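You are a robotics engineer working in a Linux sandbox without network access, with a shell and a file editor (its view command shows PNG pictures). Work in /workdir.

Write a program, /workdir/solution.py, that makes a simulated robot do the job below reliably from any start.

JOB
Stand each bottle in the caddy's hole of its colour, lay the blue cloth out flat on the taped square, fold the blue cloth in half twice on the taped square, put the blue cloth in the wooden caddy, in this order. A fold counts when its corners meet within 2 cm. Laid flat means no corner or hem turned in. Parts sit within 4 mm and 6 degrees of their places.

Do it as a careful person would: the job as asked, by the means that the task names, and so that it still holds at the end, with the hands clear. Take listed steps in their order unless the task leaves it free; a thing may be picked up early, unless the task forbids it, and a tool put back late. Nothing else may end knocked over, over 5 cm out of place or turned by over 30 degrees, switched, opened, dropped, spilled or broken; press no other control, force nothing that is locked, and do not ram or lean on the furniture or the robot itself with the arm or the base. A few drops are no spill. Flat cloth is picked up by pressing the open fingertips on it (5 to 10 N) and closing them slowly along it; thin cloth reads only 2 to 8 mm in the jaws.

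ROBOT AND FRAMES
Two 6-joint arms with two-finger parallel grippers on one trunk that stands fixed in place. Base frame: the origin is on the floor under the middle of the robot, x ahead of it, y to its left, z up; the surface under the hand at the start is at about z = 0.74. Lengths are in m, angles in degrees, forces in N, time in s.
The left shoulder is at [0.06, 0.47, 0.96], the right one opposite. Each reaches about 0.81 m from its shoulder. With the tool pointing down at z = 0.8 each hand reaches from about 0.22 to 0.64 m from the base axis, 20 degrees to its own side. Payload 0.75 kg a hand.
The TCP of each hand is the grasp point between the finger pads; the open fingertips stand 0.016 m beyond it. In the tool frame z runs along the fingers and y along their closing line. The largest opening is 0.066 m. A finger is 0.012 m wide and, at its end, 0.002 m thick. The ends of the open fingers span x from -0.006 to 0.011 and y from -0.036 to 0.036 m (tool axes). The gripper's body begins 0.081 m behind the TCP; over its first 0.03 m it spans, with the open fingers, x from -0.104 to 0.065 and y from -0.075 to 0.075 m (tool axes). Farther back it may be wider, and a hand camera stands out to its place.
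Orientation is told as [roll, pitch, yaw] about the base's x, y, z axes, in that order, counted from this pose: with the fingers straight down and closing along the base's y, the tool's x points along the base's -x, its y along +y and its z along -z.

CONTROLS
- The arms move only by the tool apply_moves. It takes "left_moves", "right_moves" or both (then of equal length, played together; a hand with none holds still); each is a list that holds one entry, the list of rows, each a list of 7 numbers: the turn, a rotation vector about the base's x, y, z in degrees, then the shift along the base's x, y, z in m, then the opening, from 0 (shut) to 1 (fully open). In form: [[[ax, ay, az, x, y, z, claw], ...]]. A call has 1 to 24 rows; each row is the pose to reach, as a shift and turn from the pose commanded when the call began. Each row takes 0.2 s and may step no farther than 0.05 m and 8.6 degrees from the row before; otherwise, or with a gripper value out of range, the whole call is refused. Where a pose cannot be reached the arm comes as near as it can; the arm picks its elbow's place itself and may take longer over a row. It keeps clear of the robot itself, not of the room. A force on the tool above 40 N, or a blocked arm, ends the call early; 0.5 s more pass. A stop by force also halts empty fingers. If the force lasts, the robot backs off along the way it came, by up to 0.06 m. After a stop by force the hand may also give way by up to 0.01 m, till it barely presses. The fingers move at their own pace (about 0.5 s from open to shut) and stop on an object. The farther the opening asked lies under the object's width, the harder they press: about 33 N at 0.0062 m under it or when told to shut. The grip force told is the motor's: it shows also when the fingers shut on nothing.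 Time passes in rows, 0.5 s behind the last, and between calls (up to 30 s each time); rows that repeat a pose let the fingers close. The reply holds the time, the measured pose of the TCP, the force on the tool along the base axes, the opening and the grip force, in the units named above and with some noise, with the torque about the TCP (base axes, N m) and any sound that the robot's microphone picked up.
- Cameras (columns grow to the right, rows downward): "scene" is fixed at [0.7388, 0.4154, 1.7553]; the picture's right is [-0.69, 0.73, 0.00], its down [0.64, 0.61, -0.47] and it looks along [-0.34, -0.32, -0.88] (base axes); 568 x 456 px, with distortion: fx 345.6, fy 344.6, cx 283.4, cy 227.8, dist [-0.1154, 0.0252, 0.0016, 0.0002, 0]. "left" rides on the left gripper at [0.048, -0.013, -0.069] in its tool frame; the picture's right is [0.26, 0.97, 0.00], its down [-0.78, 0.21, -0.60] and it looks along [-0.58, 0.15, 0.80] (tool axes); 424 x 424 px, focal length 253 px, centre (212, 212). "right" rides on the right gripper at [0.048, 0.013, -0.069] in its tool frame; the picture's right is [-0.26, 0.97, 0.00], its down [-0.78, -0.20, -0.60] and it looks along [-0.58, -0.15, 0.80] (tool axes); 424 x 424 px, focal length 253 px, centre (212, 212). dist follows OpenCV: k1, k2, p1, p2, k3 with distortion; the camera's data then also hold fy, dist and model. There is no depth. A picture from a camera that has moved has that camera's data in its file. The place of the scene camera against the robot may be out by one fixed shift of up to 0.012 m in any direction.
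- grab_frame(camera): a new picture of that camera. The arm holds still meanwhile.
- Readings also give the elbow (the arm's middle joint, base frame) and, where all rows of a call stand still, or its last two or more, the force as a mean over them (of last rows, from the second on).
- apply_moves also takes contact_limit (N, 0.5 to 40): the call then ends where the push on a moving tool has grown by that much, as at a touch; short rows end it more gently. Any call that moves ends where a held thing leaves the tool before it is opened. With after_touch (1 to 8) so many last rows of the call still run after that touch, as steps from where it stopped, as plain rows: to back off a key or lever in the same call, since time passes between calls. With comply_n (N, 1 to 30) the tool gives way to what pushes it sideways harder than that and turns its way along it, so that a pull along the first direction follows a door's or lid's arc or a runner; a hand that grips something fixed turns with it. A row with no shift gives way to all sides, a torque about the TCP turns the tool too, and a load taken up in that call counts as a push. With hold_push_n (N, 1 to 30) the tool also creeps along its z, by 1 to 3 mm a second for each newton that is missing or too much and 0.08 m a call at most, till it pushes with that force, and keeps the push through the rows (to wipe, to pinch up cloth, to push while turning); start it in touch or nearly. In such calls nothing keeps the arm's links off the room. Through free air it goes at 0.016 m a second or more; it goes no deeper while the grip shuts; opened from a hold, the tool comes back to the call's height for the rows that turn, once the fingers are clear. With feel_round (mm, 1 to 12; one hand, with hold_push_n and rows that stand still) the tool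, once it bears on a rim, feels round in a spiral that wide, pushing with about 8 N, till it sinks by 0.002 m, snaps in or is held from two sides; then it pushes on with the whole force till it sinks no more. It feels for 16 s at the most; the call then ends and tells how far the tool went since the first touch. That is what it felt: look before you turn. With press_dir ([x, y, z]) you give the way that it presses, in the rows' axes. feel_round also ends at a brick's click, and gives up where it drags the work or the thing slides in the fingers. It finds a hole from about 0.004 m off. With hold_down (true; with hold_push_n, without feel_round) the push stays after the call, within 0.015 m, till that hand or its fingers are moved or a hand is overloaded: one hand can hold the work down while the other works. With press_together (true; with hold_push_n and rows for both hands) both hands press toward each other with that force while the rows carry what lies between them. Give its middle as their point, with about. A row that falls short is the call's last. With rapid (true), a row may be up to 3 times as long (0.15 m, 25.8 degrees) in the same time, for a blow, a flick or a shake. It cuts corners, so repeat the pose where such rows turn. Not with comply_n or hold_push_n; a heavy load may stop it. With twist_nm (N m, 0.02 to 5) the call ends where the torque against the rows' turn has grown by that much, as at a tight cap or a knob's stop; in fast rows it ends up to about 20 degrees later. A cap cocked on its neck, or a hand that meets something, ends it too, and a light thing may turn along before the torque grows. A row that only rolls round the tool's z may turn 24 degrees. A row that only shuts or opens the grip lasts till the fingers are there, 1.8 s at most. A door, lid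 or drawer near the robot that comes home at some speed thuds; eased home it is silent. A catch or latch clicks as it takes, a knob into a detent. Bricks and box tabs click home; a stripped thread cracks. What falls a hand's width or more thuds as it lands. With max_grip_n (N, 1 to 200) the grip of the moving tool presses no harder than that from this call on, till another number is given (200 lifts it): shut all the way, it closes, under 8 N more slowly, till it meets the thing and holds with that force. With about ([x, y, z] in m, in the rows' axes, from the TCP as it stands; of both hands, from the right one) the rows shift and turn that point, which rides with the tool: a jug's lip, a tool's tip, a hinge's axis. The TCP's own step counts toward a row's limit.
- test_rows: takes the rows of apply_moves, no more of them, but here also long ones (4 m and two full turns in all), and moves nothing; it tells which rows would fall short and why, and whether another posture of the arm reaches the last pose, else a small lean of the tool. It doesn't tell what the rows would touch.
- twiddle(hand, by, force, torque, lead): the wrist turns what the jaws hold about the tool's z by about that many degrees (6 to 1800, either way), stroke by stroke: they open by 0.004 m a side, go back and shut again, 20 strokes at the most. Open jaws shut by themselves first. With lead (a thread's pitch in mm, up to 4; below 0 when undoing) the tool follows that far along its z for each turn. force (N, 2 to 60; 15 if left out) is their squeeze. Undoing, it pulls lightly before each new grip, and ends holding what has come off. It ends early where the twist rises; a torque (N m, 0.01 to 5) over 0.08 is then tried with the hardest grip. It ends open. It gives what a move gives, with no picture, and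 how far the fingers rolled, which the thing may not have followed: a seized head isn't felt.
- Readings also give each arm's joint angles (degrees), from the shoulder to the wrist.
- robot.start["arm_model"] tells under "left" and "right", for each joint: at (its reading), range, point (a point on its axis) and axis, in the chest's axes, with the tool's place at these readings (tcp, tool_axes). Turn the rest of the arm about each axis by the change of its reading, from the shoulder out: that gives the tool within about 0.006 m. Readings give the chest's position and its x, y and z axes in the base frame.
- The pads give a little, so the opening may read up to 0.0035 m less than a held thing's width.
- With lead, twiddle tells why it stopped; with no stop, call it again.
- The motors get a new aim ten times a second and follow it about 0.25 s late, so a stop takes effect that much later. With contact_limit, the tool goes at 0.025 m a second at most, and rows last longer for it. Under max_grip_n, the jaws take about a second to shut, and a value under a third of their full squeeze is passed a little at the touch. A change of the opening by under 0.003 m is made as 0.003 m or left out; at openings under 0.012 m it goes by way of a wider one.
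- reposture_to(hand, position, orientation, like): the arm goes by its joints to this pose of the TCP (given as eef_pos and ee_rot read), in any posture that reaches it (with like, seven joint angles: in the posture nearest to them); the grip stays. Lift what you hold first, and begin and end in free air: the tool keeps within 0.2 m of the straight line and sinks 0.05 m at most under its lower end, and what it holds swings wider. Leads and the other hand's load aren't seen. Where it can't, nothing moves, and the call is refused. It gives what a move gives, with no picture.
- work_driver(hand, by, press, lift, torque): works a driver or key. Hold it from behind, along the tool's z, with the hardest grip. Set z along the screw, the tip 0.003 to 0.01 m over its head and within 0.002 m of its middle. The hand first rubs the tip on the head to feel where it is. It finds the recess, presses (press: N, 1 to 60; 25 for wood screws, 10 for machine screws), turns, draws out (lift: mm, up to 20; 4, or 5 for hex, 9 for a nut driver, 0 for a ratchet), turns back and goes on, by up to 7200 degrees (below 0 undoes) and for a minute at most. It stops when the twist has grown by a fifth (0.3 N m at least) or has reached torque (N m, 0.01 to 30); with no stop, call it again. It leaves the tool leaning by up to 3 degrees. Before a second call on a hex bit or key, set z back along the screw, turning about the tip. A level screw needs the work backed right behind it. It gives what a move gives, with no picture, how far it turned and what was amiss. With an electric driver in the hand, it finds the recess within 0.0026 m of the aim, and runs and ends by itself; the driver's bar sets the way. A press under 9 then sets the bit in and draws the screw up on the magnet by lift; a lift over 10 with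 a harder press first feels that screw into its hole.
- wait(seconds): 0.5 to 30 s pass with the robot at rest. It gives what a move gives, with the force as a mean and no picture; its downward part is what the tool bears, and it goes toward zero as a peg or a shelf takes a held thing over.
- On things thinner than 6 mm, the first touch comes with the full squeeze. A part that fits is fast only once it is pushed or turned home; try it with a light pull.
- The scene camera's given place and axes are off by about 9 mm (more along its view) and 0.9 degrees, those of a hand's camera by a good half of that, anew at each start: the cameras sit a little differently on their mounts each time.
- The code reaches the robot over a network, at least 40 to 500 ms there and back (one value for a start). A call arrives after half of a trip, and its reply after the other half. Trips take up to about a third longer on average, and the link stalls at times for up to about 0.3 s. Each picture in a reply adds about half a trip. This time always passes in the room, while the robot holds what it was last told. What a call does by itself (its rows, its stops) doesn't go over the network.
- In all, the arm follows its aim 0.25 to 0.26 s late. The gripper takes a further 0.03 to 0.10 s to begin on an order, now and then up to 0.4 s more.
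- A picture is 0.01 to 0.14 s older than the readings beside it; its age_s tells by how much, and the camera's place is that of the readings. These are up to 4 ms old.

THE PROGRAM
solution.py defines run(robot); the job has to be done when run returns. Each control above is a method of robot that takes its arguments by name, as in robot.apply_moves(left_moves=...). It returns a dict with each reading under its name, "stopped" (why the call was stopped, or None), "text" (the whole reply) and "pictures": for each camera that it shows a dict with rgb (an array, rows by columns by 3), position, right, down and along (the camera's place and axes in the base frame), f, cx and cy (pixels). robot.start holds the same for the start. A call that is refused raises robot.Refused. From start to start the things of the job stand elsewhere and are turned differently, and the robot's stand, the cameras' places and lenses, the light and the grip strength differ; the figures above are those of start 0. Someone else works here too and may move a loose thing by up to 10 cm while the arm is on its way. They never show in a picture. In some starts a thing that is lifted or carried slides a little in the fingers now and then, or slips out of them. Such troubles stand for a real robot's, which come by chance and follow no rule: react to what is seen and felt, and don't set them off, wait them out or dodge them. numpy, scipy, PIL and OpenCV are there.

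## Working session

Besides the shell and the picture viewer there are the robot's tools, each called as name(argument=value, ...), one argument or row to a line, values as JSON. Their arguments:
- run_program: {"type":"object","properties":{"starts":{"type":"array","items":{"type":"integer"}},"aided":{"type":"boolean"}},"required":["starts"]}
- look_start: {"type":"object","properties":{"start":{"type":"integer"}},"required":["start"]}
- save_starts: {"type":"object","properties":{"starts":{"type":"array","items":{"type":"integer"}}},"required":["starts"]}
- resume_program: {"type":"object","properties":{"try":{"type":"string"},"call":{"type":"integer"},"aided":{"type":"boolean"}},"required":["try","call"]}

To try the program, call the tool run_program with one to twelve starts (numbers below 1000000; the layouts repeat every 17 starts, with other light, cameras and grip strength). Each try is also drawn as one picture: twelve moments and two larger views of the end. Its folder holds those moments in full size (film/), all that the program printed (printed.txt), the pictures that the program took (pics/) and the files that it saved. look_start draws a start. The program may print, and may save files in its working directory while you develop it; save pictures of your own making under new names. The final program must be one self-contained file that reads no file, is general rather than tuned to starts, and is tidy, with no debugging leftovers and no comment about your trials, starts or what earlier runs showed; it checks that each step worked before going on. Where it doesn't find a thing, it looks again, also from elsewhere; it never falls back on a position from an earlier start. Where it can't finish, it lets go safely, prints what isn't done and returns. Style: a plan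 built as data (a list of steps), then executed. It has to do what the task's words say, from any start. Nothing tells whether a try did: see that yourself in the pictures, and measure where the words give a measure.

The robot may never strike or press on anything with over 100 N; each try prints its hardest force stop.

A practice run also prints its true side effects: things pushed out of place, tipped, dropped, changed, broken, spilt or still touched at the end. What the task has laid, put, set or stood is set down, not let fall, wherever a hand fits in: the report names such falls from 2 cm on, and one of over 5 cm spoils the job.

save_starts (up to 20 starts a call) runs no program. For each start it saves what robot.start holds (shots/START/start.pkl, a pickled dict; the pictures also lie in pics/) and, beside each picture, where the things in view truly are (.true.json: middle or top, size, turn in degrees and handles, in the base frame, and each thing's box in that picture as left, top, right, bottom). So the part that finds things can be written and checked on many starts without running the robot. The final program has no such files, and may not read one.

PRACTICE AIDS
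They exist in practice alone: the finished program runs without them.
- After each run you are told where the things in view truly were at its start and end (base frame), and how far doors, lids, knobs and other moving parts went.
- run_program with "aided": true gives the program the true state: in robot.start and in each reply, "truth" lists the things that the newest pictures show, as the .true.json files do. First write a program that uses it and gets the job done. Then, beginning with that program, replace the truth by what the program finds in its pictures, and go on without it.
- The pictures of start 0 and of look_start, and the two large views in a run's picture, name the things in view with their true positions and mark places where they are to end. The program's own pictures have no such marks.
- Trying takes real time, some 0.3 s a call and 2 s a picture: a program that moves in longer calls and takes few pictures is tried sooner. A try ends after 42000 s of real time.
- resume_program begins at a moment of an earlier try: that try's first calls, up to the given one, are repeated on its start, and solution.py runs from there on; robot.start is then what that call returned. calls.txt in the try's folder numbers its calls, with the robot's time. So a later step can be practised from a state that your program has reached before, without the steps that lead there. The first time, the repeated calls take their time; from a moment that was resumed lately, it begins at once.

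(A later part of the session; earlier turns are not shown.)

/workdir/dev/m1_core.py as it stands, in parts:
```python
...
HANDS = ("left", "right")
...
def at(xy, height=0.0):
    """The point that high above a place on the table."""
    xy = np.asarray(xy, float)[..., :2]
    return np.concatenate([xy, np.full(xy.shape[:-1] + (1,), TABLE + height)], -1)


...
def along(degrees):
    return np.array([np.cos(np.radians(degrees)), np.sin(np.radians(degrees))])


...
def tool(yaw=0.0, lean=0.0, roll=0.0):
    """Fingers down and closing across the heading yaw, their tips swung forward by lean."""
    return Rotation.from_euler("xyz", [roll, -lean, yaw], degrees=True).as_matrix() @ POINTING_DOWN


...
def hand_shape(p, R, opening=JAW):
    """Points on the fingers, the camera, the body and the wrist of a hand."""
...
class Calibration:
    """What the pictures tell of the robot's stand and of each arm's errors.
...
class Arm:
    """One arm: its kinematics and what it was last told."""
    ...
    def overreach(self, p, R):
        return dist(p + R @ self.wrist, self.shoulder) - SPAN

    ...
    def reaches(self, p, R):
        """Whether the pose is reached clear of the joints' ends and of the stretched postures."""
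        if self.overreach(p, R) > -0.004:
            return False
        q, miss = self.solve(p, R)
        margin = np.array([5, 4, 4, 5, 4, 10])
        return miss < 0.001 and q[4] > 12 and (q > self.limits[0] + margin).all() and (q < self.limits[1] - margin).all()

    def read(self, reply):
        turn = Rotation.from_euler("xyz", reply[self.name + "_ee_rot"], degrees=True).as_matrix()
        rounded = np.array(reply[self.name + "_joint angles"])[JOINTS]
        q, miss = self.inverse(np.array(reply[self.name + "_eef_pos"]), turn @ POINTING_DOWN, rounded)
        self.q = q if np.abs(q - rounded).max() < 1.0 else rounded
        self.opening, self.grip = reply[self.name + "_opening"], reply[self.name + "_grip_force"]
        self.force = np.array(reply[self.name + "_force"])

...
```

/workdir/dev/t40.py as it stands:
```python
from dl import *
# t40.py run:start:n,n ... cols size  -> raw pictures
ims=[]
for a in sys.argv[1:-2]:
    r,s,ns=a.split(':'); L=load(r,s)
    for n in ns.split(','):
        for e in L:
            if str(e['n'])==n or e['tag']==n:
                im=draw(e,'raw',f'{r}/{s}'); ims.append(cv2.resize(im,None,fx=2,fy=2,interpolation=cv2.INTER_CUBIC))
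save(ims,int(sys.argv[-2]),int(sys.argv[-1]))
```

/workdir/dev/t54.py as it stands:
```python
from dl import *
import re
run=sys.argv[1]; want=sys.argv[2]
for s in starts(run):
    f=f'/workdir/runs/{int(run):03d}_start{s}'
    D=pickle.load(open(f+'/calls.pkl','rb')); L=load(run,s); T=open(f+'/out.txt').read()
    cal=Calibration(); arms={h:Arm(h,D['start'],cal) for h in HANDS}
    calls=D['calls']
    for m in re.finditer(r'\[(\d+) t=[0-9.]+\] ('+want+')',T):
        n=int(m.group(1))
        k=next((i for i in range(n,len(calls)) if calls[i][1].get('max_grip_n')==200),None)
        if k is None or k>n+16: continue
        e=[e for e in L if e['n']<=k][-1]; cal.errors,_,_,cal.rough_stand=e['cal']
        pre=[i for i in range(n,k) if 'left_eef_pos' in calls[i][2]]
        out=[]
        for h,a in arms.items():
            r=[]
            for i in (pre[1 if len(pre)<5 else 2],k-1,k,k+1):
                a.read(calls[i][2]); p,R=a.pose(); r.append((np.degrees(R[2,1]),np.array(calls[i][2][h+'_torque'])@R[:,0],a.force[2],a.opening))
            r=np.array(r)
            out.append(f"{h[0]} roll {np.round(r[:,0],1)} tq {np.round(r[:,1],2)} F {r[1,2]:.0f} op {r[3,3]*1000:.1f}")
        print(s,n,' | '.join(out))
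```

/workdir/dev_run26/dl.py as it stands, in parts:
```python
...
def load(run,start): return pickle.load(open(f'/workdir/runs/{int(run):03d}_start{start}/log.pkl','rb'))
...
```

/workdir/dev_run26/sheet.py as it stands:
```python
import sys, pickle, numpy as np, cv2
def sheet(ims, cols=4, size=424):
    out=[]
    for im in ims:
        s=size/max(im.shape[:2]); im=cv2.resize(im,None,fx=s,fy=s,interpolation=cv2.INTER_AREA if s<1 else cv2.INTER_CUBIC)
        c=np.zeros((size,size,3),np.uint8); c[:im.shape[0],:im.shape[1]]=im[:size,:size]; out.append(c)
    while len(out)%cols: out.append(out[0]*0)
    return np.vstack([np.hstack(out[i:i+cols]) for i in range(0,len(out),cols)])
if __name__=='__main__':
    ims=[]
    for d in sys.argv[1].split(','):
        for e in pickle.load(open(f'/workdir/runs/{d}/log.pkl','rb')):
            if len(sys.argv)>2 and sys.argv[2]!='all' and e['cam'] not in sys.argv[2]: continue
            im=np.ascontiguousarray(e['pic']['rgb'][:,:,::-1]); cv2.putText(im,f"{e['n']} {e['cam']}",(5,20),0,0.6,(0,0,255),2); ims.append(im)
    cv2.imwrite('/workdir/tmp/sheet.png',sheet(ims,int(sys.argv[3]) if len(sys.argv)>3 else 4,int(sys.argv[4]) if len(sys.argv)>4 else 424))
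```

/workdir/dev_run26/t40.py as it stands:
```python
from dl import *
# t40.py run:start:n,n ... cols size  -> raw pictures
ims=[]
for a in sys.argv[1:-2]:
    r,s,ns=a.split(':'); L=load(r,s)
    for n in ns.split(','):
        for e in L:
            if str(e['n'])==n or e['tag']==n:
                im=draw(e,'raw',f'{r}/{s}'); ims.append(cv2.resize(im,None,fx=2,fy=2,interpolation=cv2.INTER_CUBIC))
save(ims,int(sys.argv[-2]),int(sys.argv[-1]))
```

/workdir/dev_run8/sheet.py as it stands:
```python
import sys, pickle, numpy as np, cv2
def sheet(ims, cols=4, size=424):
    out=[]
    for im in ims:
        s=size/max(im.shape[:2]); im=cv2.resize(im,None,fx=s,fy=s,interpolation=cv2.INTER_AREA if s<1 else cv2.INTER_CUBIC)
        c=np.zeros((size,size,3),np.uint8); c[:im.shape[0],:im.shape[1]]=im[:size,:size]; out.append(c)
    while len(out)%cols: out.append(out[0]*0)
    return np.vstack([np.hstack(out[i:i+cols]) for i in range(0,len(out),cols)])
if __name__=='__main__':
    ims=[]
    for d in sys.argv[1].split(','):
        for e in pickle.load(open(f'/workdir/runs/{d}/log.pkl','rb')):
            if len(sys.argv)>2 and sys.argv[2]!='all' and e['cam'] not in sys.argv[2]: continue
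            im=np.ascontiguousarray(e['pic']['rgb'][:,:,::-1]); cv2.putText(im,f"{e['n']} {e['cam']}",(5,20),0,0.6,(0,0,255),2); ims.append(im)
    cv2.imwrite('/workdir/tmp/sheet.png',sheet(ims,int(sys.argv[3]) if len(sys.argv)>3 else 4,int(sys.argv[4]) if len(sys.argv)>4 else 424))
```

```bash
cd /workdir
python3 dev/t50.py 026 2>&1 | grep -E -B1 "==|F1|F2|STOW" | grep -E "==|F1|F2|STOW|\] z" | cut -c1-130 | head -60; cd dev; python3 t54.py 26 "FOLD 2" 2>&1 | sed -E 's/tq \[[^]]*\]//g' | tail -20
```

```text
== 026_start24 ["'tip_bite': 0.022", "'fold': 'P'"]
   [359 SA b23 s-1 l1.8 r7.3 -> 1.0 [[256,276],2,[2,14,4,11]] z [ 6 11  1 13]
   [378 F1 l2.1 r2.3 -> 0.52 [[126,278],-58,[4,10,6,3]] [17 24]
   [392 F2 7.0 l2.9 r2.5 !miss -> 0.51 [[129,274],-64,[7,8,10,6]] [262 274  25  17 250 262]
   [406 F2 10.0 l3.0 r2.2 !miss -> 0.51 [[274,131],22,[9,9,5,7]] [261 274  24  20 247 261]
   [420 F2 5.0 l3.6 r2.2 !miss -> 0.5 [[273,129],23,[8,9,6,6]] [256 272  25  25 244 261]
   [440 F2 7.0 l6.2 r2.3 -> 0.29 [[168,142],0,[34,8,22,27]] [11 52 61 52 57 27]
== 026_start25 ["'tip_bite': 0.022", "'fold': 'P'"]
   [378 SA b23 s-1 l7.8 r2.2 -> 1.0 [[256,276],9,[8,12,4,5]] z [ 4 13  2  1]
   [398 F1 l2.2 r2.2 -> 0.52 [[127,279],-57,[4,16,5,3]] [ 4 15]
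   [418 F2 7.0 l4.4 r4.1 -> 0.25 [[141,130],4,[9,6,19,8]] [20 12  9 18 19  4]
   STOW r5.9 -> END [45 41 18 28 36 24]
== 026_start26 ["'tip_bite': 0.028", "'fold': 'Q'"]
   [256 SA b15 s1 l4.8 r6.4 !left -> 1.0 [[274,257],0,[2,5,9,7]] z [ 2  3 12  2]
   [280 F1 l1.8 r2.5 -> 0.52 [[154,255],-18,[8,19,18,5]] [ 24 144]
   [297 F2 7.0 l2.3 r6.4 !miss -> 0.54 [[160,249],-20,[7,22,16,5]] [ 23 228 183 249 205 140]
   [314 F2 10.0 l2.3 r2.5 !miss -> 0.54 [[158,250],-24,[4,22,15,5]] [ 23 229 182 250 206 135]
   [332 F2 5.0 l2.3 r2.1 !miss -> 0.53 [157,249],-30,[7,20,14,6]] [ 23 232 182 252 205 127]
   [355 F2 7.0 l2.3 r3.0 -> 0.32 [[156,161],2,[25,16,7,29]] [39 41 60  5 95 98]
   [459 SB b15 s-1 l9.2 r6.2 -> 1.0 [[256,276],7,[9,12,5,5]] z [ 9 13  1  2]
== 026_start27 ["'tip_bite': 0.028", "'fold': 'P'"]
   [373 SB b23 s1 l6.1 r5.4 -> 1.0 [[258,277],-1,[5,10,7,6]] z [1 1 1 1]
   [395 F1 l2.6 r2.2 -> 0.52 [[129,277],-59,[12,8,5,4]] [ 3 11]
   [418 F2 7.0 l2.9 r2.6 -> 0.29 [[160,142],-2,[26,5,19,26]] [12 41 40 47 45  9]
== 026_start28 ["'tip_bite': 0.022", "'fold': 'P'"]
== 026_start29 ["'tip_bite': 0.022", "'fold': 'Q'"]
== 026_start30 ["'tip_bite': 0.028", "'fold': 'P'"]
== 026_start31 ["'tip_bite': 0.028", "'fold': 'P'"]
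   [295 SB b23 s-1 l8.4 r1.9 -> 1.0 [[275,257],-5,[7,10,10,5]] z [1 1 9 2]
   [317 F1 l2.3 r2.3 -> 0.51 [[136,259],-60,[14,6,7,5]] [9 9]
   [337 F2 7.0 l2.3 r3.4 -> 0.27 [[133,140],6,[7,10,17,12]] [11  9 11  4 20 17]
   STOW r6.8 -> END [ 90 200   7 171  85 195]
== 026_start32 ["'tip_bite': 0.022", "'fold': 'Q'"]
   [293 SC b15 s-1 l3.6 r1.2 -> 0.99 [[253,276],5,[5,11,7,8]] z [1 1 1 1]
   [317 F1 l3.9 r4.4 -> 0.53 [[129,278],-21,[8,7,4,6]] [6 7]
   [334 F2 7.0 l2.3 r6.1 !miss -> 0.52 [[130,275],-24,[9,6,6,7]] [265 274   5   9 268 277]
   [354 F2 10.0 l3.2 r3.7 -> 0.27 [[144,130],3,[6,10,8,4]] [15  6  3 13 15  4]
   STOW r5.8 -> END [11  8  6  7 10  4]
== 026_start33 ["'tip_bite': 0.022", "'fold': 'P'"]
   [321 SC b15 s1 l1.6 r1.8 -> 1.0 [[256,278],-2,[14,5,9,4]] z [14  3  7  1]
   [340 F1 l2.3 r2.3 -> 0.53 [[127,278],-59,[6,3,5,6]] [ 9 10]
   [362 F2 7.0 l7.9 r2.3 -> 0.34 [[188,179],-1,[52,3,54,33]] [  9 150 153 141 145  15]
== 026_start34 ["'tip_bite': 0.028", "'fold': 'P'"]
   [256 SC b15 s-1 l1.9 r2.2 -> 0.99 [[253,277],-1,[8,4,9,7]] z [ 8  6  1 11]
   [279 F1 l2.4 r2.6 -> 0.51 [[125,279],-57,[13,11,8,3]] [ 7 17]
   [293 F2 7.0 l2.2 r2.1 !miss -> 0.5 [[127,269],-60,[7,6,7,4]] [260 271   5  12 259 270]
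   [311 F2 10.0 l2.1 r1.9 !miss -> 0.5 [[128,271],-61,[7,6,7,8]] [253 271   5  19 255 273]
   [326 F2 5.0 l2.6 r2.1 !miss -> 0.5 [[127,268],-62,[5,5,9,6]] [242 262   7  21 247 268]
   [350 F2 7.0 l1.9 r2.2 -> 0.29 [[178,145],0,[36,12,40,31]] [50 72 97 78 98 29]
   [416 SC b23 s-1 l5.8 r8.2 -> 0.99 [[273,254],2,[7,9,3,4]] z [4 5 7 4]
   [435 F1 l2.6 r2.6 -> 0.52 [[137,255],-59,[13,6,3,5]] [ 8 14]
== 026_start35 ["'tip_bite': 0.028", "'fold': 'Q'"]
Traceback (most recent call last):
  File "/workdir/dev/t54.py", line 19, in <module>
    a.read(calls[i][2]); p,R=a.pose(); r.append((np.degrees(R[2,1]),np.array(calls[i][2][h+'_torque'])@R[:,0],a.force[2],a.opening))
    ~~~~~~^^^^^^^^^^^^^
  File "m1_core.py", line 460, in read
    turn = Rotation.from_euler("xyz", reply[self.name + "_ee_rot"], degrees=True).as_matrix()
                                      ~~~~~^^^^^^^^^^^^^^^^^^^^^^^
KeyError: 'left_ee_rot'
```

```bash
cd /workdir/dev && grep -n -A14 "^def hand_shape" m*.py | cut -c1-200; cat > t56.py <<'E'
from dl import *
D=pickle.load(open('/workdir/runs/028_start36/calls.pkl','rb'))
cal=Calibration(); arms={h:Arm(h,D['start'],cal) for h in HANDS}
for bx in (-0.432,-0.445,-0.495):
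    cal.rough_stand=np.array([bx,0,0.]); print('base',bx)
    for th in (22,30,38,46,54,60):
        W,L=0.137,0.277
        c=np.array([-0.166+W/2*np.cos(np.radians(th))+L/2*np.sin(np.radians(th)), -0.18+L/2*np.cos(np.radians(th))+W/2*np.sin(np.radians(th))])
        row=[]
        for ll,rl in ((30,-22),(36,-16),(40,-12)):
            pl,pr=c-(W/2-0.02)*along(-th),c+(W/2-0.02)*along(-th)
            Rl,Rr=tool(-th,ll),tool(-th,rl)
            cl=cdist(hand_shape(at(c-0.044*along(-th)),Rl,0.039),hand_shape(at(c+0.044*along(-th)),Rr,0.039)).min()
            row.append(f"{ll}/{rl}: over {arms['right'].overreach(at(pr),Rr)*1000:4.0f} ok {int(arms['left'].reaches(at(pl),Rl))}{int(arms['right'].reaches(at(pr),Rr))} cl {cl*1000:.0f}")
        print(th,np.round(c,3),' | '.join(row))
E
python3 t56.py; grep -E "SURVEY" ../runs/028_start{42,44,36}/out.txt | grep "open 0.5[123]" | cut -c1-150 | head -5
```

```text
m1_core.py:102:def hand_shape(p, R, opening=JAW):
m1_core.py-103-    """Points on the fingers, the camera, the body and the wrist of a hand."""
m1_core.py-104-    fingers = [(x * (0.0085 + 0.15 * h), y * (opening / 2 + thick), h) for h in np.arange(0, 0.09, 0.02)
m1_core.py-105-               for x in (-1, 1) for y in (-1, 1) for thick in (0, 0.003 + 0.5 * h)]
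m1_core.py-106-    camera = product((0.03, 0.05, 0.07), (-0.03, 0, 0.03), (0.068,))
m1_core.py-107-    body = product(np.linspace(-0.108, 0.061, 7), np.linspace(-0.075, 0.075, 7), (0.097, 0.127))
m1_core.py-108-    wrist = product((-0.05, 0, 0.05), (-0.05, 0, 0.05), (0.16, 0.19, 0.22, 0.25))
m1_core.py-109-    return p + (np.array([*fingers, *camera, *body, *wrist]) * [1, 1, -1]) @ R.T
m1_core.py-110-
m1_core.py-111-
m1_core.py-112-# ---------------------------------------------------------------- cameras
m1_core.py-113-
m1_core.py-114-class View:
m1_core.py-115-    """A picture with its camera's place p and axes R."""
m1_core.py-116-
base -0.432
22 [-0.051 -0.026] 30/-22: over    9 ok 10 cl 34 | 36/-16: over   -1 ok 10 cl 34 | 40/-12: over   -7 ok 11 cl 35
30 [-0.037 -0.026] 30/-22: over    2 ok 10 cl 34 | 36/-16: over   -5 ok 11 cl 34 | 40/-12: over  -10 ok 11 cl 35
38 [-0.027 -0.029] 30/-22: over  -10 ok 11 cl 34 | 36/-16: over  -14 ok 11 cl 34 | 40/-12: over  -17 ok 11 cl 35
46 [-0.019 -0.035] 30/-22: over  -25 ok 11 cl 34 | 36/-16: over  -27 ok 01 cl 34 | 40/-12: over  -28 ok 01 cl 35
54 [-0.014 -0.043] 30/-22: over  -45 ok 11 cl 34 | 36/-16: over  -44 ok 01 cl 34 | 40/-12: over  -44 ok 01 cl 35
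60 [-0.012 -0.051] 30/-22: over  -62 ok 11 cl 34 | 36/-16: over  -60 ok 01 cl 34 | 40/-12: over  -58 ok 01 cl 35
base -0.445
22 [-0.051 -0.026] 30/-22: over   19 ok 10 cl 34 | 36/-16: over    9 ok 10 cl 34 | 40/-12: over    3 ok 10 cl 35
30 [-0.037 -0.026] 30/-22: over   12 ok 10 cl 34 | 36/-16: over    4 ok 10 cl 34 | 40/-12: over   -0 ok 10 cl 35
38 [-0.027 -0.029] 30/-22: over    1 ok 10 cl 34 | 36/-16: over   -4 ok 11 cl 34 | 40/-12: over   -7 ok 11 cl 35
46 [-0.019 -0.035] 30/-22: over  -15 ok 11 cl 34 | 36/-16: over  -17 ok 01 cl 34 | 40/-12: over  -19 ok 01 cl 35
54 [-0.014 -0.043] 30/-22: over  -34 ok 11 cl 34 | 36/-16: over  -34 ok 01 cl 34 | 40/-12: over  -34 ok 01 cl 35
60 [-0.012 -0.051] 30/-22: over  -51 ok 11 cl 34 | 36/-16: over  -49 ok 01 cl 34 | 40/-12: over  -48 ok 01 cl 35
base -0.495
22 [-0.051 -0.026] 30/-22: over   57 ok 10 cl 34 | 36/-16: over   47 ok 10 cl 34 | 40/-12: over   40 ok 10 cl 35
30 [-0.037 -0.026] 30/-22: over   51 ok 10 cl 34 | 36/-16: over   43 ok 10 cl 34 | 40/-12: over   38 ok 10 cl 35
38 [-0.027 -0.029] 30/-22: over   41 ok 10 cl 34 | 36/-16: over   35 ok 10 cl 34 | 40/-12: over   31 ok 10 cl 35
46 [-0.019 -0.035] 30/-22: over   26 ok 10 cl 34 | 36/-16: over   23 ok 10 cl 34 | 40/-12: over   21 ok 00 cl 35
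54 [-0.014 -0.043] 30/-22: over    7 ok 10 cl 34 | 36/-16: over    6 ok 10 cl 34 | 40/-12: over    6 ok 00 cl 35
60 [-0.012 -0.051] 30/-22: over   -9 ok 11 cl 34 | 36/-16: over   -9 ok 11 cl 34 | 40/-12: over   -8 ok 01 cl 35
../runs/028_start42/out.txt:[205 t=374.9] SURVEY open 0.52 [[-164, -127, 7], [-61, 127, 12], [-59, 125, 9], [-166, -126, 1]] area 0.49 [[129, 276], -2
../runs/028_start44/out.txt:[280 t=427.3] SURVEY open 0.51 [[-55, 128, 3], [-161, -124, 2], [-160, -127, 1], [-55, 127, 1]] area 0.48 [[128, 276], -22
../runs/028_start36/out.txt:[336 t=512.7] SURVEY open 0.53 [[-58, 129, 1], [-164, -126, 1], [-165, -127, 13], [-63, 120, 12]] area 0.49 [[128, 278], -
../runs/028_start36/out.txt:[353 t=550.2] SURVEY open 0.52 [[-69, 135, 1], [-157, -127, 1], [-160, -122, 10], [-72, 125, 12]] area 0.48 [[130, 274], -
../runs/028_start36/out.txt:[371 t=579.1] SURVEY open 0.52 [[-74, 137, 1], [-161, -122, 1], [-162, -117, 10], [-75, 129, 12]] area 0.49 [[129, 274], -
```

```bash
cd /workdir/dev && cat > t57.py <<'E'
"""fold-1 errors in the fold's frame: top minus bottom corner: (toward ridge, along ridge, up) for left and right end"""
import sys,re,glob,ast,numpy as np
def C(l): return np.array(ast.literal_eval(re.search(r'\[\[.*?\]\]',l).group(0)),float)
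for run in sys.argv[1:]:
  for f in sorted(glob.glob(f'/workdir/runs/{run}_start*/out.txt')):
    L=open(f).read().split('\n')
    for i,l in enumerate(L):
        if 'FOLD 1' in l:
            pre=[x for x in L[:i] if 'SURVEY' in x][-1]; post=next((x for x in L[i:] if 'SURVEY' in x),None)
            if post is None: continue
            A,B=C(pre),C(post); P=l.strip().endswith('P')
            near=np.argsort(A[:,0])[:2]; far=np.argsort(A[:,0])[2:]
            near=near[np.argsort(-A[near,1])]; far=far[np.argsort(-A[far,1])]
            top,bot=(far,near) if P else (near,far)
            r=B[bot[0],:2]-B[bot[1],:2]; r/=np.linalg.norm(r); w=np.array([r[1],-r[0]])*(-1 if P else 1)
            d=B[top]-B[bot]
            ops=[x.split('op')[1].split()[0] for x in L[i:i+25] if ' shut ' in x][:2]
            print(f.split('/')[-2],'P' if P else 'Q',ops,[[int(round(x)) for x in (e[:2]@w,e[:2]@r,e[2])] for e in d],'flat z top',A[top,2].astype(int),'bot',A[bot,2].astype(int), pre.split('area')[1].replace(' ','')[4:])
E
python3 t57.py 026 028 | sort -k2,2
```

```text
026_start24 P ['2.1', '2.3'] [[-19, 12, 7], [3, 11, 13]] flat z top [ 1 11] bot [13  6] [[256,276],2,[2,14,4,11]]
026_start25 P ['2.2', '2.2'] [[-3, -1, 2], [-1, 8, 13]] flat z top [ 2 13] bot [1 4] [[256,276],9,[8,12,4,5]]
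026_start27 P ['2.6', '2.2'] [[-2, 1, 2], [-3, 11, 0]] flat z top [1 1] bot [1 1] [[258,277],-1,[5,10,7,6]]
026_start31 P ['2.3', '2.3'] [[-3, -1, 9], [-5, 7, 0]] flat z top [9 1] bot [2 1] [[275,257],-5,[7,10,10,5]]
026_start33 P ['2.3', '2.3'] [[-3, -6, 7], [-5, -7, 3]] flat z top [7 3] bot [ 1 14] [[256,278],-2,[14,5,9,4]]
026_start34 P ['2.4', '2.6'] [[-3, -6, 2], [-16, 0, 4]] flat z top [1 6] bot [11  8] [[253,277],-1,[8,4,9,7]]
026_start34 P ['2.6', '2.6'] [[1, 3, 8], [-3, 11, 8]] flat z top [7 5] bot [4 4] [[273,254],2,[7,9,3,4]]
028_start39 P ['2.7', '2.7'] [[2, -10, 1], [-16, -5, 5]] flat z top [6 3] bot [1 1] [[257,276],-3,[7,3,14,10]]
028_start41 P ['2.6', '2.6'] [[-11, 0, 1], [-5, -5, 4]] flat z top [1 1] bot [ 4 12] [[275,255],-3,[12,4,9,5]]
026_start26 Q ['1.8', '2.5'] [[-144, 1, 0], [11, -21, 1]] flat z top [2 2] bot [12  3] [[274,257],0,[2,5,9,7]]
026_start32 Q ['3.9', '4.4'] [[2, -7, 2], [1, -6, 1]] flat z top [1 1] bot [1 1] [[253,276],5,[5,11,7,8]]
028_start36 Q ['2.5', '2.5'] [[-1, -10, 11], [-1, -1, 12]] flat z top [9 9] bot [11 17] [[257,277],-2,[3,15,5,11]]
028_start38 Q ['2.6', '2.6'] [[-3, -7, 3], [4, -6, 4]] flat z top [6 3] bot [5 5] [[256,275],0,[5,13,4,9]]
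028_start38 Q ['2.6', '2.6'] [[1, 6, 7], [3, 4, 7]] flat z top [1 6] bot [10  2] [[277,254],-6,[11,6,13,4]]
028_start40 Q ['2.4', '2.7'] [[2, 2, 7], [4, 0, 2]] flat z top [4 1] bot [ 1 11] [[256,275],-1,[7,8,8,4]]
028_start42 Q ['2.5', '2.5'] [[-3, 1, 3], [2, 0, 6]] flat z top [1 6] bot [3 1] [[255,275],-2,[5,6,7,5]]
028_start44 Q ['2.3', '2.5'] [[0, 1, 2], [-2, 2, 1]] flat z top [1 1] bot [1 1] [[258,274],7,[5,8,6,8]]
028_start46 Q ['2.6', '2.3'] [[3, -13, 14], [2, -1, 8]] flat z top [11 10] bot [3 1] [[276,255],-7,[8,10,12,15]]
028_start46 Q ['2.6', '2.6'] [[2, -4, 3], [7, 6, 2]] flat z top [1 1] bot [6 1] [[275,257],5,[8,9,6,14]]
```

```bash
cd /workdir && cat dev/m4_bottles.py
```

```text
# ---------------------------------------------------------------- handling the bottles

GRIP_HEIGHT, OVER_BOTTLES, CARRY = 0.046, 0.14, RIM + 0.014
BOTTLE_GRIP, WIDE_OF_BOTTLE = 12.0, 0.054
BOTTLE_BALLS = np.array([(0.018, 0.018), (0.038, 0.018), (0.058, 0.018), (0.08, 0.012), (0.103, 0.007)])
# Where the right hand goes to look over its side of the table: place, height and heading.
LOOKOUTS = (((-0.14, -0.32), 0.31, 25), ((-0.12, -0.52), 0.28, 60), ((-0.1, -0.2), 0.28, -30),
            ((0.0, -0.42), 0.3, 0), ((-0.1, -0.62), 0.3, 0), ((-0.05, -0.05), 0.3, 60))


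class Bottles:
    """The bottles and the caddy as last seen, and the right hand's work on them."""

    def __init__(self, rig):
        self.rig, self.arm = rig, rig.arms["right"]
        self.caddy, self.loose, self.stood, self.doubted = None, {}, set(), {}
        # The bottle in the hand: its colour, and its foot and axis in the hand's frame.
        self.colour, self.hold = None, None

    def places(self, but=None):
        places = {**self.loose, **{colour: self.caddy.hole(colour) for colour in self.stood}}
        return np.array([place for colour, place in places.items() if colour != but]).reshape(-1, 2)

    def clearance(self, points, but=None):
        """How far points in space stay from the bottles."""
        return min((float((cdist(points, at(place) + BOTTLE_BALLS[:, :1] * UP) - BOTTLE_BALLS[:, 1]).min())
                    for place in self.places(but)), default=1.0)

    def all_stand(self):
        """Looks from more and more places till the caddy and every bottle are found; gives whether all are in it."""
        views = []
        for place, height, yaw in LOOKOUTS:
            self.rig.move(leg(right=to(at(place, height), tool(yaw), 1.0)), leg(right=to()))
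            views.append(self.rig.look("right"))
            if len(views) > 1 and self.understand(views):
                return not self.loose
        if not self.loose:
            raise Trouble("the caddy or a bottle is not to be seen")
        return False

    def understand(self, views):
        caddy = find_caddy(views, (-0.02, -0.36), 0.25)
        if caddy is None:
            say("no caddy")  #dev
            return False
        self.caddy = caddy
        self.stood = {colour for colour in COLOURS if stands_in_hole(views, caddy, colour)}
        self.loose = find_bottles(views, (-0.04, -0.38), 0.32, set(COLOURS) - self.stood, caddy)
        report_bottles(self)  #dev
        return len(self.stood) + len(self.loose) == len(COLOURS)

    def best_yaw(self, place, floor, colour, liked):
        """The heading with which hand and camera keep best clear of the other bottles."""
        def merit(yaw):
            p, R = at(place, floor + GRIP_HEIGHT), tool(yaw)
            sight = np.linspace(p + R @ (self.arm.mount[0] - TIP), at(place - 0.025 * along(yaw), RIM), 6)
            room = self.clearance(np.vstack([hand_shape(p, R, WIDE_OF_BOTTLE), sight]), colour)
            return min(room, 0.016) - 2e-5 * abs(yaw - liked)

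        return max(self.arm.facing(place) + np.arange(-150, 151, 10), key=merit)

    def close_in(self, colour):
        """Goes over a bottle and makes sure that it has not been moved meanwhile."""
        place = self.loose[colour]
        yaw = self.best_yaw(place, 0.0, colour, self.arm.facing(place) + 40)
        self.rig.move(leg(right=to(at(place, OVER_BOTTLES), tool(yaw), 1.0)), leg(right=to()))
        foot, _, score = bottle_near(self.rig.look("right"), place, self.places(colour))
        say("close", colour, round(yaw), np.round((foot[:2] - place) * 1000, 1), round(score, 2), "true", truth_of(colour, foot[:2]))  #dev
        if score > 0.3 and dist(foot[:2], place) < 0.007:
            self.loose[colour] = (place + foot[:2]) / 2
        elif colour not in self.doubted or dist(self.doubted[colour], place) > 0.005:
            self.doubted[colour] = place
            raise Trouble(f"the {colour} bottle may have been moved")

    def holds(self):
        return self.hold is not None and self.arm.opening > 0.003 and self.arm.grip > BOTTLE_GRIP / 3

    def held_pose(self, pose=None):
        """The foot and the axis of the held bottle."""
        p, R = pose or self.arm.pose()
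        return p + R @ self.hold[0], R @ self.hold[1]

    def look_at_hold(self):
        """Sees how the bottle now sits in the fingers; gives the picture."""
        if not self.holds():
            raise Trouble("the bottle is not in the hand")
        view = self.rig.look("right")
        (p, R), (foot, axis) = view.tool, self.held_pose(view.tool)
        level = (p - foot) @ axis
        if self.arm.opening > 1.6 * BOTTLE_RADIUS:
            guesses = [(level, 0.0025, 0.04), (level, 0.007, 0.14), (level + 0.01, 0.004, 0.05), (SHOULDER, 0.004, 0.05)]
        else:
            guesses = [(CAP_TOP + (0.009 if self.arm.opening < BOTTLE_RADIUS else -0.009), 0.006, 0.08)]
        fits = [fit_bottle([view], foot + (level - guess) * axis, axis, R.T * [[slide], [0.001], [slide]], R.T[:2] * [[tilt], [0.02]])
                for guess, slide, tilt in guesses]
        foot, axis, score = max(fits, key=lambda fit: fit[2] + 0.05 * (fit is fits[0]))
        say("  hold", np.round((foot - self.held_pose(view.tool)[0]) * 1000, 1), np.round(np.degrees(axis[:2]), 1), [round(f[2], 2) for f in fits], "foot", np.round((foot - at([0, 0])) * 1000, 1), "true", truth_of(self.colour, foot[:2]))  #dev
        if score > 0.35 or len(fits) == 1:
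            self.hold = (foot - p) @ R, axis @ R
        return view

    def check_hold(self):
        """Makes sure that the fingers still have the bottle well by its body; gives the picture."""
        view = self.look_at_hold()
        if -self.hold[0] @ self.hold[1] > SHOULDER - 0.008:
            raise Trouble("the bottle has slid down in the fingers")
        return view

    def grasp(self, colour):
        """Takes hold of a standing bottle and lifts it off the table."""
        place = self.loose[colour]
        self.rig.move(leg(0.02, right=to(at(place, OVER_BOTTLES - 0.015), claw=WIDE_OF_BOTTLE / JAW)),
                      leg(0.025, right=to(at(place, GRIP_HEIGHT))))
        self.rig.settle(["right"])
        for rows in (6, 2, 2, 2):
            self.rig.move(leg(right=to(claw=0.0)), leg(rows=rows, right=to()), max_grip_n=BOTTLE_GRIP)
            if self.arm.grip > BOTTLE_GRIP / 2:
                break
        p, R = self.arm.pose()
        self.colour, self.hold = colour, ((at(place) - p) @ R * [1, 0, 1], unit(UP @ R * [1, 0, 1]))
        if self.holds():
            self.rig.move(leg(0.008, right=to(self.arm.aim[0] + 0.024 * UP)))
        self.check_hold()

    def let_go(self):
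        self.hold, p = None, self.arm.aim[0]
        self.rig.move(leg(rows=2, right=to(claw=WIDE_OF_BOTTLE / JAW)), leg(rows=2, right=to()),
                      leg(0.03, right=to(at(p, max(OVER_BOTTLES, p[2] - TABLE)))))

    def carrying(self, place, height, yaw):
        """The hand's goal that has the held bottle upright with its foot that high over a place."""
        foot, axis = self.hold
        R = tool(yaw) @ exp_rot(np.cross(axis, -UP))
        return to(at(place, height) - R @ foot, R)

    def way(self, start, end):
        """Places in a close row from start to end, and the least height at which they clear the other bottles."""
        others = self.places(self.colour)

        def track(via):
            return np.vstack([np.linspace(a, b, 2 + int(dist(a, b) / 0.018))[1:] for a, b in ((start, via), (via, end))])

        def room(via):
            return cdist(track(via), others).min() if len(others) else 1.0

        vias = [via for via in grid((start + end) / 2, 0.2, 0.02) if via[0] > -SQUARE_HALF[0] - 0.015]
        via = min(vias, key=lambda via: dist(start, via) + dist(via, end) + 30 * max(0.0, 0.054 - room(via)))
        if room(via) > 2 * BOTTLE_RADIUS + 0.008:
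            return track(via), CARRY
        return track((start + end) / 2), BOTTLE_HEIGHT + 0.02

    def carry(self, end, yaw):
        """Carries the held bottle as low as the way allows, and looks at it again before it comes over the caddy."""
        start, first_yaw = self.held_pose()[0][:2], self.arm.yaw_of(*self.arm.aim)
        places, height = self.way(start, end)
        stations = list(zip([start, *places], np.linspace(first_yaw, yaw, len(places) + 1)))
        edge = int(self.caddy.covers(places, BOTTLE_RADIUS + 0.008).argmax())
        if edge > 2:
            self.rig.move(*(leg(0.02, right=self.carrying(place, height, y)) for place, y in stations[:edge + 1]))
            self.look_at_hold()
        self.rig.move(*(leg(0.02, right=self.carrying(place, height, y)) for place, y in stations[edge if edge > 2 else 0:]),
                      leg(right=to()), leg(0.01, rows=2, right=self.carrying(end, RIM + 0.007, yaw)))

    def insert(self, hole, yaw):
        """Brings the held bottle right over the hole under it, and lowers it to the hole's floor."""
        rig = self.rig
        for attempt in range(10):
            view = self.check_hold()
            found, score = climb(lambda near: ring_score([view], near, 0.001, 0.4), hole, (0.002, 0.0006, 0.0002))
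            if score < 0.22:
                raise Trouble("the hole is not under the bottle")
            hole, miss = found, self.held_pose(view.tool)[0] - at(found, RIM + 0.005)
            say("  ring", round(float(score), 2), "miss", np.round(miss * 1000, 1))  #dev
            if np.hypot(*miss[:2]) < 0.0011 + 0.0002 * attempt and miss[2] > -0.005:
                rig.move(leg(0.004, right=to(self.arm.aim[0] - (0.013 + miss[2]) * UP)), free=False)
                show(rig, "entered", "right")  #dev
                if self.held_pose()[0][2] < TABLE + RIM - 0.004:
                    rig.move(leg(0.007, right=to(self.arm.aim[0] - (RIM - 0.008 - CADDY_FLOOR) * UP)), free=False)
                    self.look_at_hold()
                    if self.held_pose()[0][2] < TABLE + CADDY_FLOOR + 0.007:
                        return
                rig.move(leg(0.008, right=self.carrying(hole, RIM + 0.005, yaw)))
            rig.come_anew(right=self.carrying(hole, RIM + 0.005, yaw))
        raise Trouble(f"the {self.colour} bottle does not go into its hole")

    def stand_next(self):
        colour = max(self.loose, key=lambda name: self.caddy.hole(name)[1])
        self.close_in(colour)
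        self.grasp(colour)
        hole = self.caddy.hole(colour)
        yaw = self.best_yaw(hole, CADDY_FLOOR, colour, 90)
        self.carry(hole, yaw)
        self.insert(hole, yaw)
        self.let_go()

    def set_free(self):
        """Stands a held bottle back where it was taken, and lifts the open hand clear."""
        self.rig.move(leg(rows=2, right=to()), free=False)
        if self.holds():
            self.look_at_hold()
            place = self.loose[self.colour]
            yaw = self.best_yaw(place, 0.0, self.colour, self.arm.yaw_of(*self.arm.aim))
            if dist(self.held_pose()[0][:2], place) > 0.01:
                self.carry(place, yaw)
                self.look_at_hold()
            self.rig.move(leg(0.008, right=self.carrying(place, -0.001, yaw)), free=False)
        self.let_go()
```

```bash
cd /workdir && cat dev/m2_see_bottles.py
```

```text
# ---------------------------------------------------------------- seeing the bottles and the caddy

COLOURS = ("white", "violet", "teal", "black")
BOTTLE_RADIUS, SHOULDER = 0.017, 0.066
CAP_TOP, BOTTLE_HEIGHT = 0.089, 0.108
# Body, cap and nozzle: height and radius at both ends; how many points mark the lower end, a side, the upper end.
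BOTTLE_PARTS = (((0.0015, BOTTLE_RADIUS), (SHOULDER, BOTTLE_RADIUS), 9, 5, 8),
                ((0.0772, 0.0106), (CAP_TOP, 0.0106), 7, 2, 7),
                ((0.091, 0.0041), (BOTTLE_HEIGHT, 0.0019), 0, 3, 2))
RIM, CADDY_FLOOR = 0.032, 0.005
RING_RADIUS, HOLE_PITCH = 0.0235, 0.0557
CADDY_OFFSET, CADDY_HALF = 0.0825, 0.118
TRAY_OFFSET, TRAY_HALF = 0.1105, np.array([0.0845, 0.113])
COMPASS = np.array([along(angle) for angle in range(0, 360, 15)])


def grid(centre, reach, step):
    run = np.arange(-reach, reach + step / 2, step)
    return np.asarray(centre, float)[:2] + np.stack(np.meshgrid(run, run, indexing="ij"), -1).reshape(-1, 2)


def peaks(places, scores, least, apart):
    """The best scoring places, no two of them nearer than apart."""
    found, scores = [], scores.copy()
    while scores.max() > least and len(found) < 12:
        found.append(places[scores.argmax()])
        scores[np.linalg.norm(places - found[-1], axis=1) < apart] = -9
    return found


def climb(score, place, steps):
    """The place near by that scores best, and its score."""
    for step in steps:
        places = grid(place, 3 * step, step)
        scores = score(places)
        place = places[scores.argmax()]
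    return place, scores.max()


def colour_misfits(shade):
    """How unlike each of COLOURS a shade is, given as its logarithm against white."""
    red, green, blue = shade
    tint = np.array([(red + blue) / 2 - green, blue - red])
    light = np.mean(shade)
    return np.array([np.hypot(*tint) + max(0.0, -0.45 - light),
                     2 * max(0.0, 0.25 - tint[0]) + max(0.0, 0.05 - tint[1]),
                     2 * max(0.0, tint[0] + 0.15) + max(0.0, 0.3 - tint[1]),
                     np.hypot(*tint) + max(0.0, light + 1.0)])


def drum_outline(view, places, radius, low, high):
    """Points on the outline of upright drums as the camera sees them, and their outward directions."""
    away = unit(places - view.p[:2])[:, None]
    ways = COMPASS[:, :1] * away + COMPASS[:, 1:] * away[..., ::-1] * [-1, 1]
    top = ((places[:, None] - view.p[:2]) * ways).sum(-1) + radius > 0
    shares = np.linspace(0.1, 0.9, 4)
    ways = np.concatenate([ways, np.repeat(ways[:, [6, 18]], len(shares), 1)], 1)
    heights = np.concatenate([top, np.broadcast_to(np.tile(shares, 2), (len(places), 2 * len(shares)))], 1)
    points = at(places[:, None] + radius * ways)
    points[..., 2] += low + (high - low) * heights
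    return points, np.concatenate([ways, 0 * ways[..., :1]], -1)


def edge_strength(view, points, ways, gap, full):
    """Summed over the seen points: the contrast across an outline, 1 where it reaches full; and their number."""
    image = np.dstack([view.log, view.clear])
    inner, outer = view.sample(image, points - gap * ways), view.sample(image, points + gap * ways)
    seen = np.minimum(inner[..., 3], outer[..., 3]) > 0.99
    return (np.tanh(np.abs(inner - outer)[..., :3].max(-1) / full) * seen).sum(-1), seen.sum(-1)


def bottle_score(views, places, floor=0.0, gap=0.002, full=0.25):
    """From 0 to 1: how well the views show a bottle standing at each of the places."""
    edges, counted, bright, caps = 0, 0, 0, 0
    for view in views:
        points, ways = drum_outline(view, places, BOTTLE_RADIUS, floor if floor < 0.001 else RIM, floor + SHOULDER)
        strength, seen = edge_strength(view, points, ways, gap, full)
        edges, counted = edges + strength, counted + seen
        cap = view.sample(np.dstack([view.log.min(2), view.clear]), at(places[:, None] + 0.007 * COMPASS[::3], floor + CAP_TOP))
        seen = cap[..., 1] > 0.99
        bright = bright + (np.clip((cap[..., 0] - view.grey.min()) / 0.25, -1, 1) * seen).sum(-1)
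        caps = caps + seen.sum(-1)
    return (edges / (counted + 6) + bright / (caps + 1)) / 2


def silhouette(view, feet, axes):
    """Points on the outlines of bottles in any pose as the camera sees them, and their outward directions."""
    rise = ((view.p - feet) * axes).sum(-1, keepdims=True)
    toward = view.p - feet - rise * axes
    far = np.linalg.norm(toward, axis=-1, keepdims=True) + 1e-9
    angles, profile = [], []
    for low, high, below, sides, above in BOTTLE_PARTS:
        slope = (high[1] - low[1]) / (high[0] - low[0])
        edge = np.arccos(np.clip((low[1] + slope * (rise - low[0])) / far, -1, 1))
        angles += [edge * np.linspace(-0.9, 0.9, below), edge * np.repeat([-1, 1], sides),
                   np.pi + (np.pi - edge) * np.linspace(-0.9, 0.9, above)]
        shares = np.r_[np.zeros(below), np.tile(np.linspace(0.15, 0.85, sides), 2), np.ones(above)]
        profile.append(low + shares[:, None] * np.subtract(high, low))
    angles, profile = np.hstack(angles)[..., None], np.vstack(profile)
    ways = np.cos(angles) * (toward / far)[:, None] + np.sin(angles) * np.cross(axes, toward / far)[:, None]
    return feet[:, None] + profile[:, :1] * axes[:, None] + profile[:, 1:] * ways, ways


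def outline_score(views, feet, axes, gap=1.5, full=0.25):
    """From 0 to 1: how well the views show the outlines of bottles in those poses. gap is in pixels."""
    total, counted = 0, 0
    for view in views:
        points, ways = silhouette(view, feet, axes)
        pixels = view.project(points)
        across = gap * unit(view.project(points + 0.0005 * ways) - pixels)
        contrast = np.abs(read_pixels(view.log, pixels + across) - read_pixels(view.log, pixels - across)).max(-1)
        seen = read_pixels(view.clear, pixels - 3 * across) > 0.99
        total, counted = total + (np.tanh(contrast / full) * seen).sum(-1), counted + seen.sum(-1)
    return total / (counted + 8)


def fit_bottle(views, foot, axis, shifts, tilts, tries=1500):
    """The pose (foot, axis) near the given one that fits the views best, and its score.

    shifts and tilts: the directions in which it is in doubt, each as long as that doubt.
    """
    chance = np.random.default_rng(0)
    modes = np.array([[*shift, 0, 0, 0] for shift in shifts] + [[0, 0, 0, *tilt] for tilt in tilts])
    mean, spread = np.zeros(len(modes)), np.eye(len(modes))
    for gap, full in ((5, 0.3), (4, 0.3), (3, 0.3), (2, 0.4), (1.5, 0.5), (1, 0.5), (1, 0.5), (1, 0.5)):
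        draws = chance.multivariate_normal(mean, spread, tries)
        axes = unit(axis + draws @ modes[:, 3:])
        feet = foot + draws @ modes[:, :3] + (axis - axes) * BOTTLE_HEIGHT * 0.42
        best = np.argsort(0.004 * (draws ** 2).sum(1) - outline_score(views, feet, axes, gap, full))[:tries // 25]
        mean, spread = draws[best].mean(0), 1.3 * np.cov(draws[best].T) + 0.02 * spread
    foot, axis = feet[best[:1]], axes[best[:1]]
    return foot[0], axis[0], float(outline_score(views, foot, axis)[0])


def bottle_near(view, place, others):
    """Where a close view best shows a standing bottle near a place, the other bottles aside."""
    places = grid(place, 0.044, 0.004)
    for other in others:
        places = places[np.linalg.norm(places - other, axis=1) > 1.6 * BOTTLE_RADIUS]
    scores = outline_score([view], at(places), np.tile(UP, (len(places), 1)), 4, 0.3)
    fits = [fit_bottle([view], at(peak), UP, np.eye(3)[:2] * 0.003, [], 200)
            for peak in peaks(places, scores, 0.8 * scores.max(), 0.012)[:5]]
    return max(fits, key=lambda fit: fit[2], default=(at(place), UP, 0.0))


def shows_cap(view, place, floor):
    """Whether the view shows a white cap there, shaded round its nozzle as no bare surface is."""
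    image = np.dstack([view.log, view.clear])
    top = view.sample(image, at(place + np.linspace(0.001, 0.0085, 5)[:, None, None] * COMPASS, floor + CAP_TOP))
    top = top[top[..., 3] > 0.99, :3]
    if len(top) < 60:
        return False
    red, green, blue = np.median(top, 0) - view.grey
    shading = np.ptp(np.percentile(top.mean(1), [3, 97]))
    return np.median(top[:, 2]) > np.log(235) or (blue > 0.05 and (red + green) / 2 - blue < 0.1 and shading > 0.07)


def bottle_shade(views, place, floor=0.0):
    """The colour of a bottle's body against that of its white cap."""
    shades = []
    for view in views:
        image = np.dstack([view.log, view.clear])
        cap = view.sample(image, at(place + 0.007 * COMPASS, floor + CAP_TOP))
        facing = COMPASS[COMPASS @ unit(view.p[:2] - place) > 0.3]
        body = view.sample(image, at(place + 0.015 * facing, floor + SHOULDER + 0.001))
        cap, body = cap[cap[:, 3] > 0.99], body[body[:, 3] > 0.99]
        if len(cap) > 8 and len(body) > 4 and shows_cap(view, place, floor):
            shades.append(np.median(body, 0)[:3] - np.median(cap, 0)[:3])
    return np.median(shades, 0) if shades else None


def find_bottles(views, centre, reach, colours, caddy):
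    """Colour: place, for the bottles of those colours that stand on the table near the centre."""
    places = grid(centre, reach, 0.004)
    places = places[(places[:, 0] > -SQUARE_HALF[0] - 0.05) & ~caddy.covers(places, 0.008)]
    rough = np.concatenate([bottle_score(views, part, 0.0, 0.004) for part in np.array_split(places, 1 + len(places) // 2000)])
    rated = []
    for place in peaks(places, rough, 0.5, 0.025):
        place, _ = climb(lambda near: bottle_score(views, near, 0.0, 0.0012, 0.6), place, (0.0015, 0.0004))
        score, shade = bottle_score(views, place[None])[0], bottle_shade(views, place)
        if shade is not None:
            misfits = colour_misfits(shade)
            rated.append((score - misfits.min() / 2, COLOURS[misfits.argmin()], place))
    say("  rated", [(round(float(s), 2), c, np.round(p, 3).tolist()) for s, c, p in sorted(rated, key=lambda e: -e[0])[:6]])  #dev
    found = {}
    for score, colour, place in sorted(rated, key=lambda entry: -entry[0]):
        if score > 0.62 and colour not in found and all(dist(place, other) > 0.03 for other in found.values()):
            found[colour] = place
    return {colour: place for colour, place in found.items() if colour in colours}


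def stands_in_hole(views, caddy, colour):
    """Whether the views show the bottle of that colour down in its hole."""
    place, score = climb(lambda near: bottle_score(views, near, CADDY_FLOOR), caddy.hole(colour), (0.0012,))
    shade = bottle_shade(views, place, CADDY_FLOOR)
    if score > 0.45: say("  in hole", colour, round(float(score), 2), shade is not None and colour_misfits(shade).round(2))  #dev
    return score > 0.65 and shade is not None and COLOURS[colour_misfits(shade).argmin()] == colour


def ring_score(views, places, gap=0.002, full=0.2):
    """From 0 to 1: how well the views show a ring with bare wood around it at each of the places."""
    total, counted = 0, 0
    for view in views:
        image = np.dstack([view.log[..., 0] - view.log[..., 2], view.clear])
        inner, outer = (view.sample(image, at(places[..., None, :] + (RING_RADIUS + s) * COMPASS, RIM)) for s in (-gap, gap))
        seen = np.minimum(inner[..., 1], outer[..., 1]) > 0.99
        total = total + (np.tanh((outer[..., 0] - inner[..., 0]) / full) * seen).sum(-1)
        counted = counted + seen.sum(-1)
    return total / (counted + 4)


class Caddy:
    """The caddy by the middle of its row of holes, the heading from there to its tray, and the holes' colours."""

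    def __init__(self, middle, yaw, colours=None):
        self.middle, self.yaw, self.colours = middle, yaw, colours
        self.row = (np.arange(4)[:, None] - 1.5) * HOLE_PITCH * along(yaw + 90)
        self.holes = middle + self.row
        self.tray = middle + TRAY_OFFSET * along(yaw)

    def hole(self, colour):
        return self.holes[self.colours.index(colour)]

    def local(self, places):
        """Places told from the middle of the row of holes, along and across the caddy."""
        return (places - self.middle) @ np.array([along(self.yaw), along(self.yaw + 90)]).T

    def covers(self, places, margin=0.0):
        return (np.abs(self.local(places) - [CADDY_OFFSET, 0]) < CADDY_HALF + margin).all(-1)

    def in_tray(self, places, margin=0.0):
        return (np.abs(self.local(places) - [TRAY_OFFSET, 0]) < TRAY_HALF + margin).all(-1)

    def woodenness(self, views):
        """How much more of the caddy's ground plan looks like wood than of the table around it."""
        places = grid(self.middle + CADDY_OFFSET * along(self.yaw), CADDY_HALF + 0.04, 0.01)
        inside, wood, seen = self.covers(places), 0, 0
        for view in views:
            shades = view.sample(np.dstack([view.log - view.grey, view.clear]), at(places, RIM))
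            seen = seen + (shades[:, 3] > 0.99)
            wood = wood + (shades[:, 3] > 0.99) * (shades[:, 0] - shades[:, 2] > 0.25)
        return wood[inside].sum() / (seen[inside].sum() + 1) - wood[~inside].sum() / (seen[~inside].sum() + 1)

    def score(self, views, middles=None, gap=0.002, full=0.2):
        middles = self.middle[None] if middles is None else middles
        return np.sort(ring_score(views, middles[:, None] + self.row, gap, full), 1)[:, 1:].mean(1)

    def refined(self, views, steps=(0.0012, 0.0003), turns=(-0.6, -0.3, 0, 0.3, 0.6)):
        fits = []
        for yaw in self.yaw + np.array(turns):
            turned = Caddy(self.middle, yaw)
            fits.append((*climb(lambda near: turned.score(views, near, 0.001, 0.6), self.middle, steps), yaw))
        middle, _, yaw = max(fits, key=lambda fit: fit[1])
        return Caddy(middle, yaw, self.colours)

    def read_colours(self, views):
        shades = np.zeros((4, 3))
        for k, hole in enumerate(self.holes):
            ring = np.concatenate([view.sample(np.dstack([view.log - view.grey - 0.3, view.clear]),
                                               at(hole + (RING_RADIUS - 0.0025) * COMPASS, RIM)) for view in views])
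            if (ring[:, 3] > 0.99).any():
                shades[k] = np.median(ring[ring[:, 3] > 0.99, :3], 0)
        misfits = np.array([colour_misfits(shade) for shade in shades])
        self.colours = [COLOURS[k] for k in linear_sum_assignment(misfits)[1]]


def find_caddy(views, centre, reach):
    """The caddy, if the views show its rings near the centre."""
    places = grid(centre, reach, 0.003)
    rough = np.concatenate([ring_score(views, part, 0.003) for part in np.array_split(places, 1 + len(places) // 4000)])
    rings = [climb(lambda near: ring_score(views, near), ring, (0.001,))[0] for ring in peaks(places, rough, 0.35, 0.03)]
    guesses = []
    for first, second in permutations(rings, 2):
        steps = round(dist(first, second) / HOLE_PITCH)
        if 1 <= steps <= 3 and abs(dist(first, second) - steps * HOLE_PITCH) < 0.005:
            guesses += [Caddy(first + (1.5 - k) * HOLE_PITCH * unit(second - first), heading(second - first) - 90)
                        for k in range(4 - steps)]

    caddy = max(guesses, key=lambda guess: guess.score(views)[0] + 2 * guess.woodenness(views), default=None)
    if caddy is None or caddy.score(views)[0] < 0.35 or caddy.woodenness(views) < 0.5:
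        return None
    caddy = caddy.refined(views, turns=np.arange(-1.5, 1.6, 0.5)).refined(views, (0.0003,))
    caddy.read_colours(views)
    return caddy
```

```bash
cd /workdir && grep -h -A3 "entered" runs/0{26,28,08}_start*/out.txt | grep -E "entered" | sed -E 's/.*miss mm//; s/\[ +/[/g; s/ +/ /g' | awk '{gsub(/[][]/,""); print $3, $9}' | sort -n | awk '{z=int($1+10.5)-10; n[z]++; f[z]=f[z]" "$2} END{for(k in n) print k, n[k], substr(f[k],1,150)}' | sort -n; cd dev; python3 t40.py 28:37:46,49,52,54 4 420
```

```text
-2 1  3.
-1 20  2.8 4.2 2.3 1.7 2.8 3.4 2.2 3.1 1.8 2. 2.5 2.5 2.7 2.8 2.2 2.8 2.8 2.8 2.9 3.
0 73  3.1 3.1 3.5 2.4 2.8 3.8 2.3 2.7 3.4 3.4 1.6 2.3 2.4 2.6 2.9 3. 3.4 3.5 1.3 2.2 2.3 2.5 2.6 2.7 3.2 3.3 3.3 3.5 3.7 3.7 2.3 2.7 2.7 2.7 3.1 3.4 3.7 3.
1 40  2.1 2.2 2.4 2.7 2.8 3.3 3.4 3.5 3.6 4. 3.3 3.3 3.8 1.9 2.2 2.4 2.4 3.1 3.1 3.2 3.3 4.2 2.9 2.9 2.2 2.2 2.4 2.8 2.8 3.2 4.4 2. 4.4 2.7 2.8 2. 2.7 2.8 
2 5  1.9 4.1 3.1 3. 10.7
3 7  7.7 8.4 14. 11.7 11.9 9.7 13.6
4 7  12. 5.8 11.7 16.2 11.6 11.5 19.9
5 2  21.1 13.6
6 2  19.7 14.3
7 1  14.3Traceback (most recent call last):
  File "/workdir/dev/t40.py", line 10, in <module>
    save(ims,int(sys.argv[-2]),int(sys.argv[-1]))
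    ~~~~^^^^^^^^^^^^^^^^^^^^^^^^^^^^^^^^^^^^^^^^^
  File "/workdir/dev/dl.py", line 48, in save
    def save(ims,cols,size,name='sheet'): cv2.imwrite(f'/workdir/tmp/{name}.png',sheet(ims,cols,size))
                                                                                 ~~~~~^^^^^^^^^^^^^^^
  File "/workdir/dev/sheet.py", line 8, in sheet
    return np.vstack([np.hstack(out[i:i+cols]) for i in range(0,len(out),cols)])
           ~~~~~~~~~^^^^^^^^^^^^^^^^^^^^^^^^^^^^^^^^^^^^^^^^^^^^^^^^^^^^^^^^^^^^
    return _nx.concatenate(arrs, 0, dtype=dtype, casting=casting)
           ~~~~~~~~~~~~~~~^^^^^^^^^^^^^^^^^^^^^^^^^^^^^^^^^^^^^^^
ValueError: need at least one array to concatenate
```

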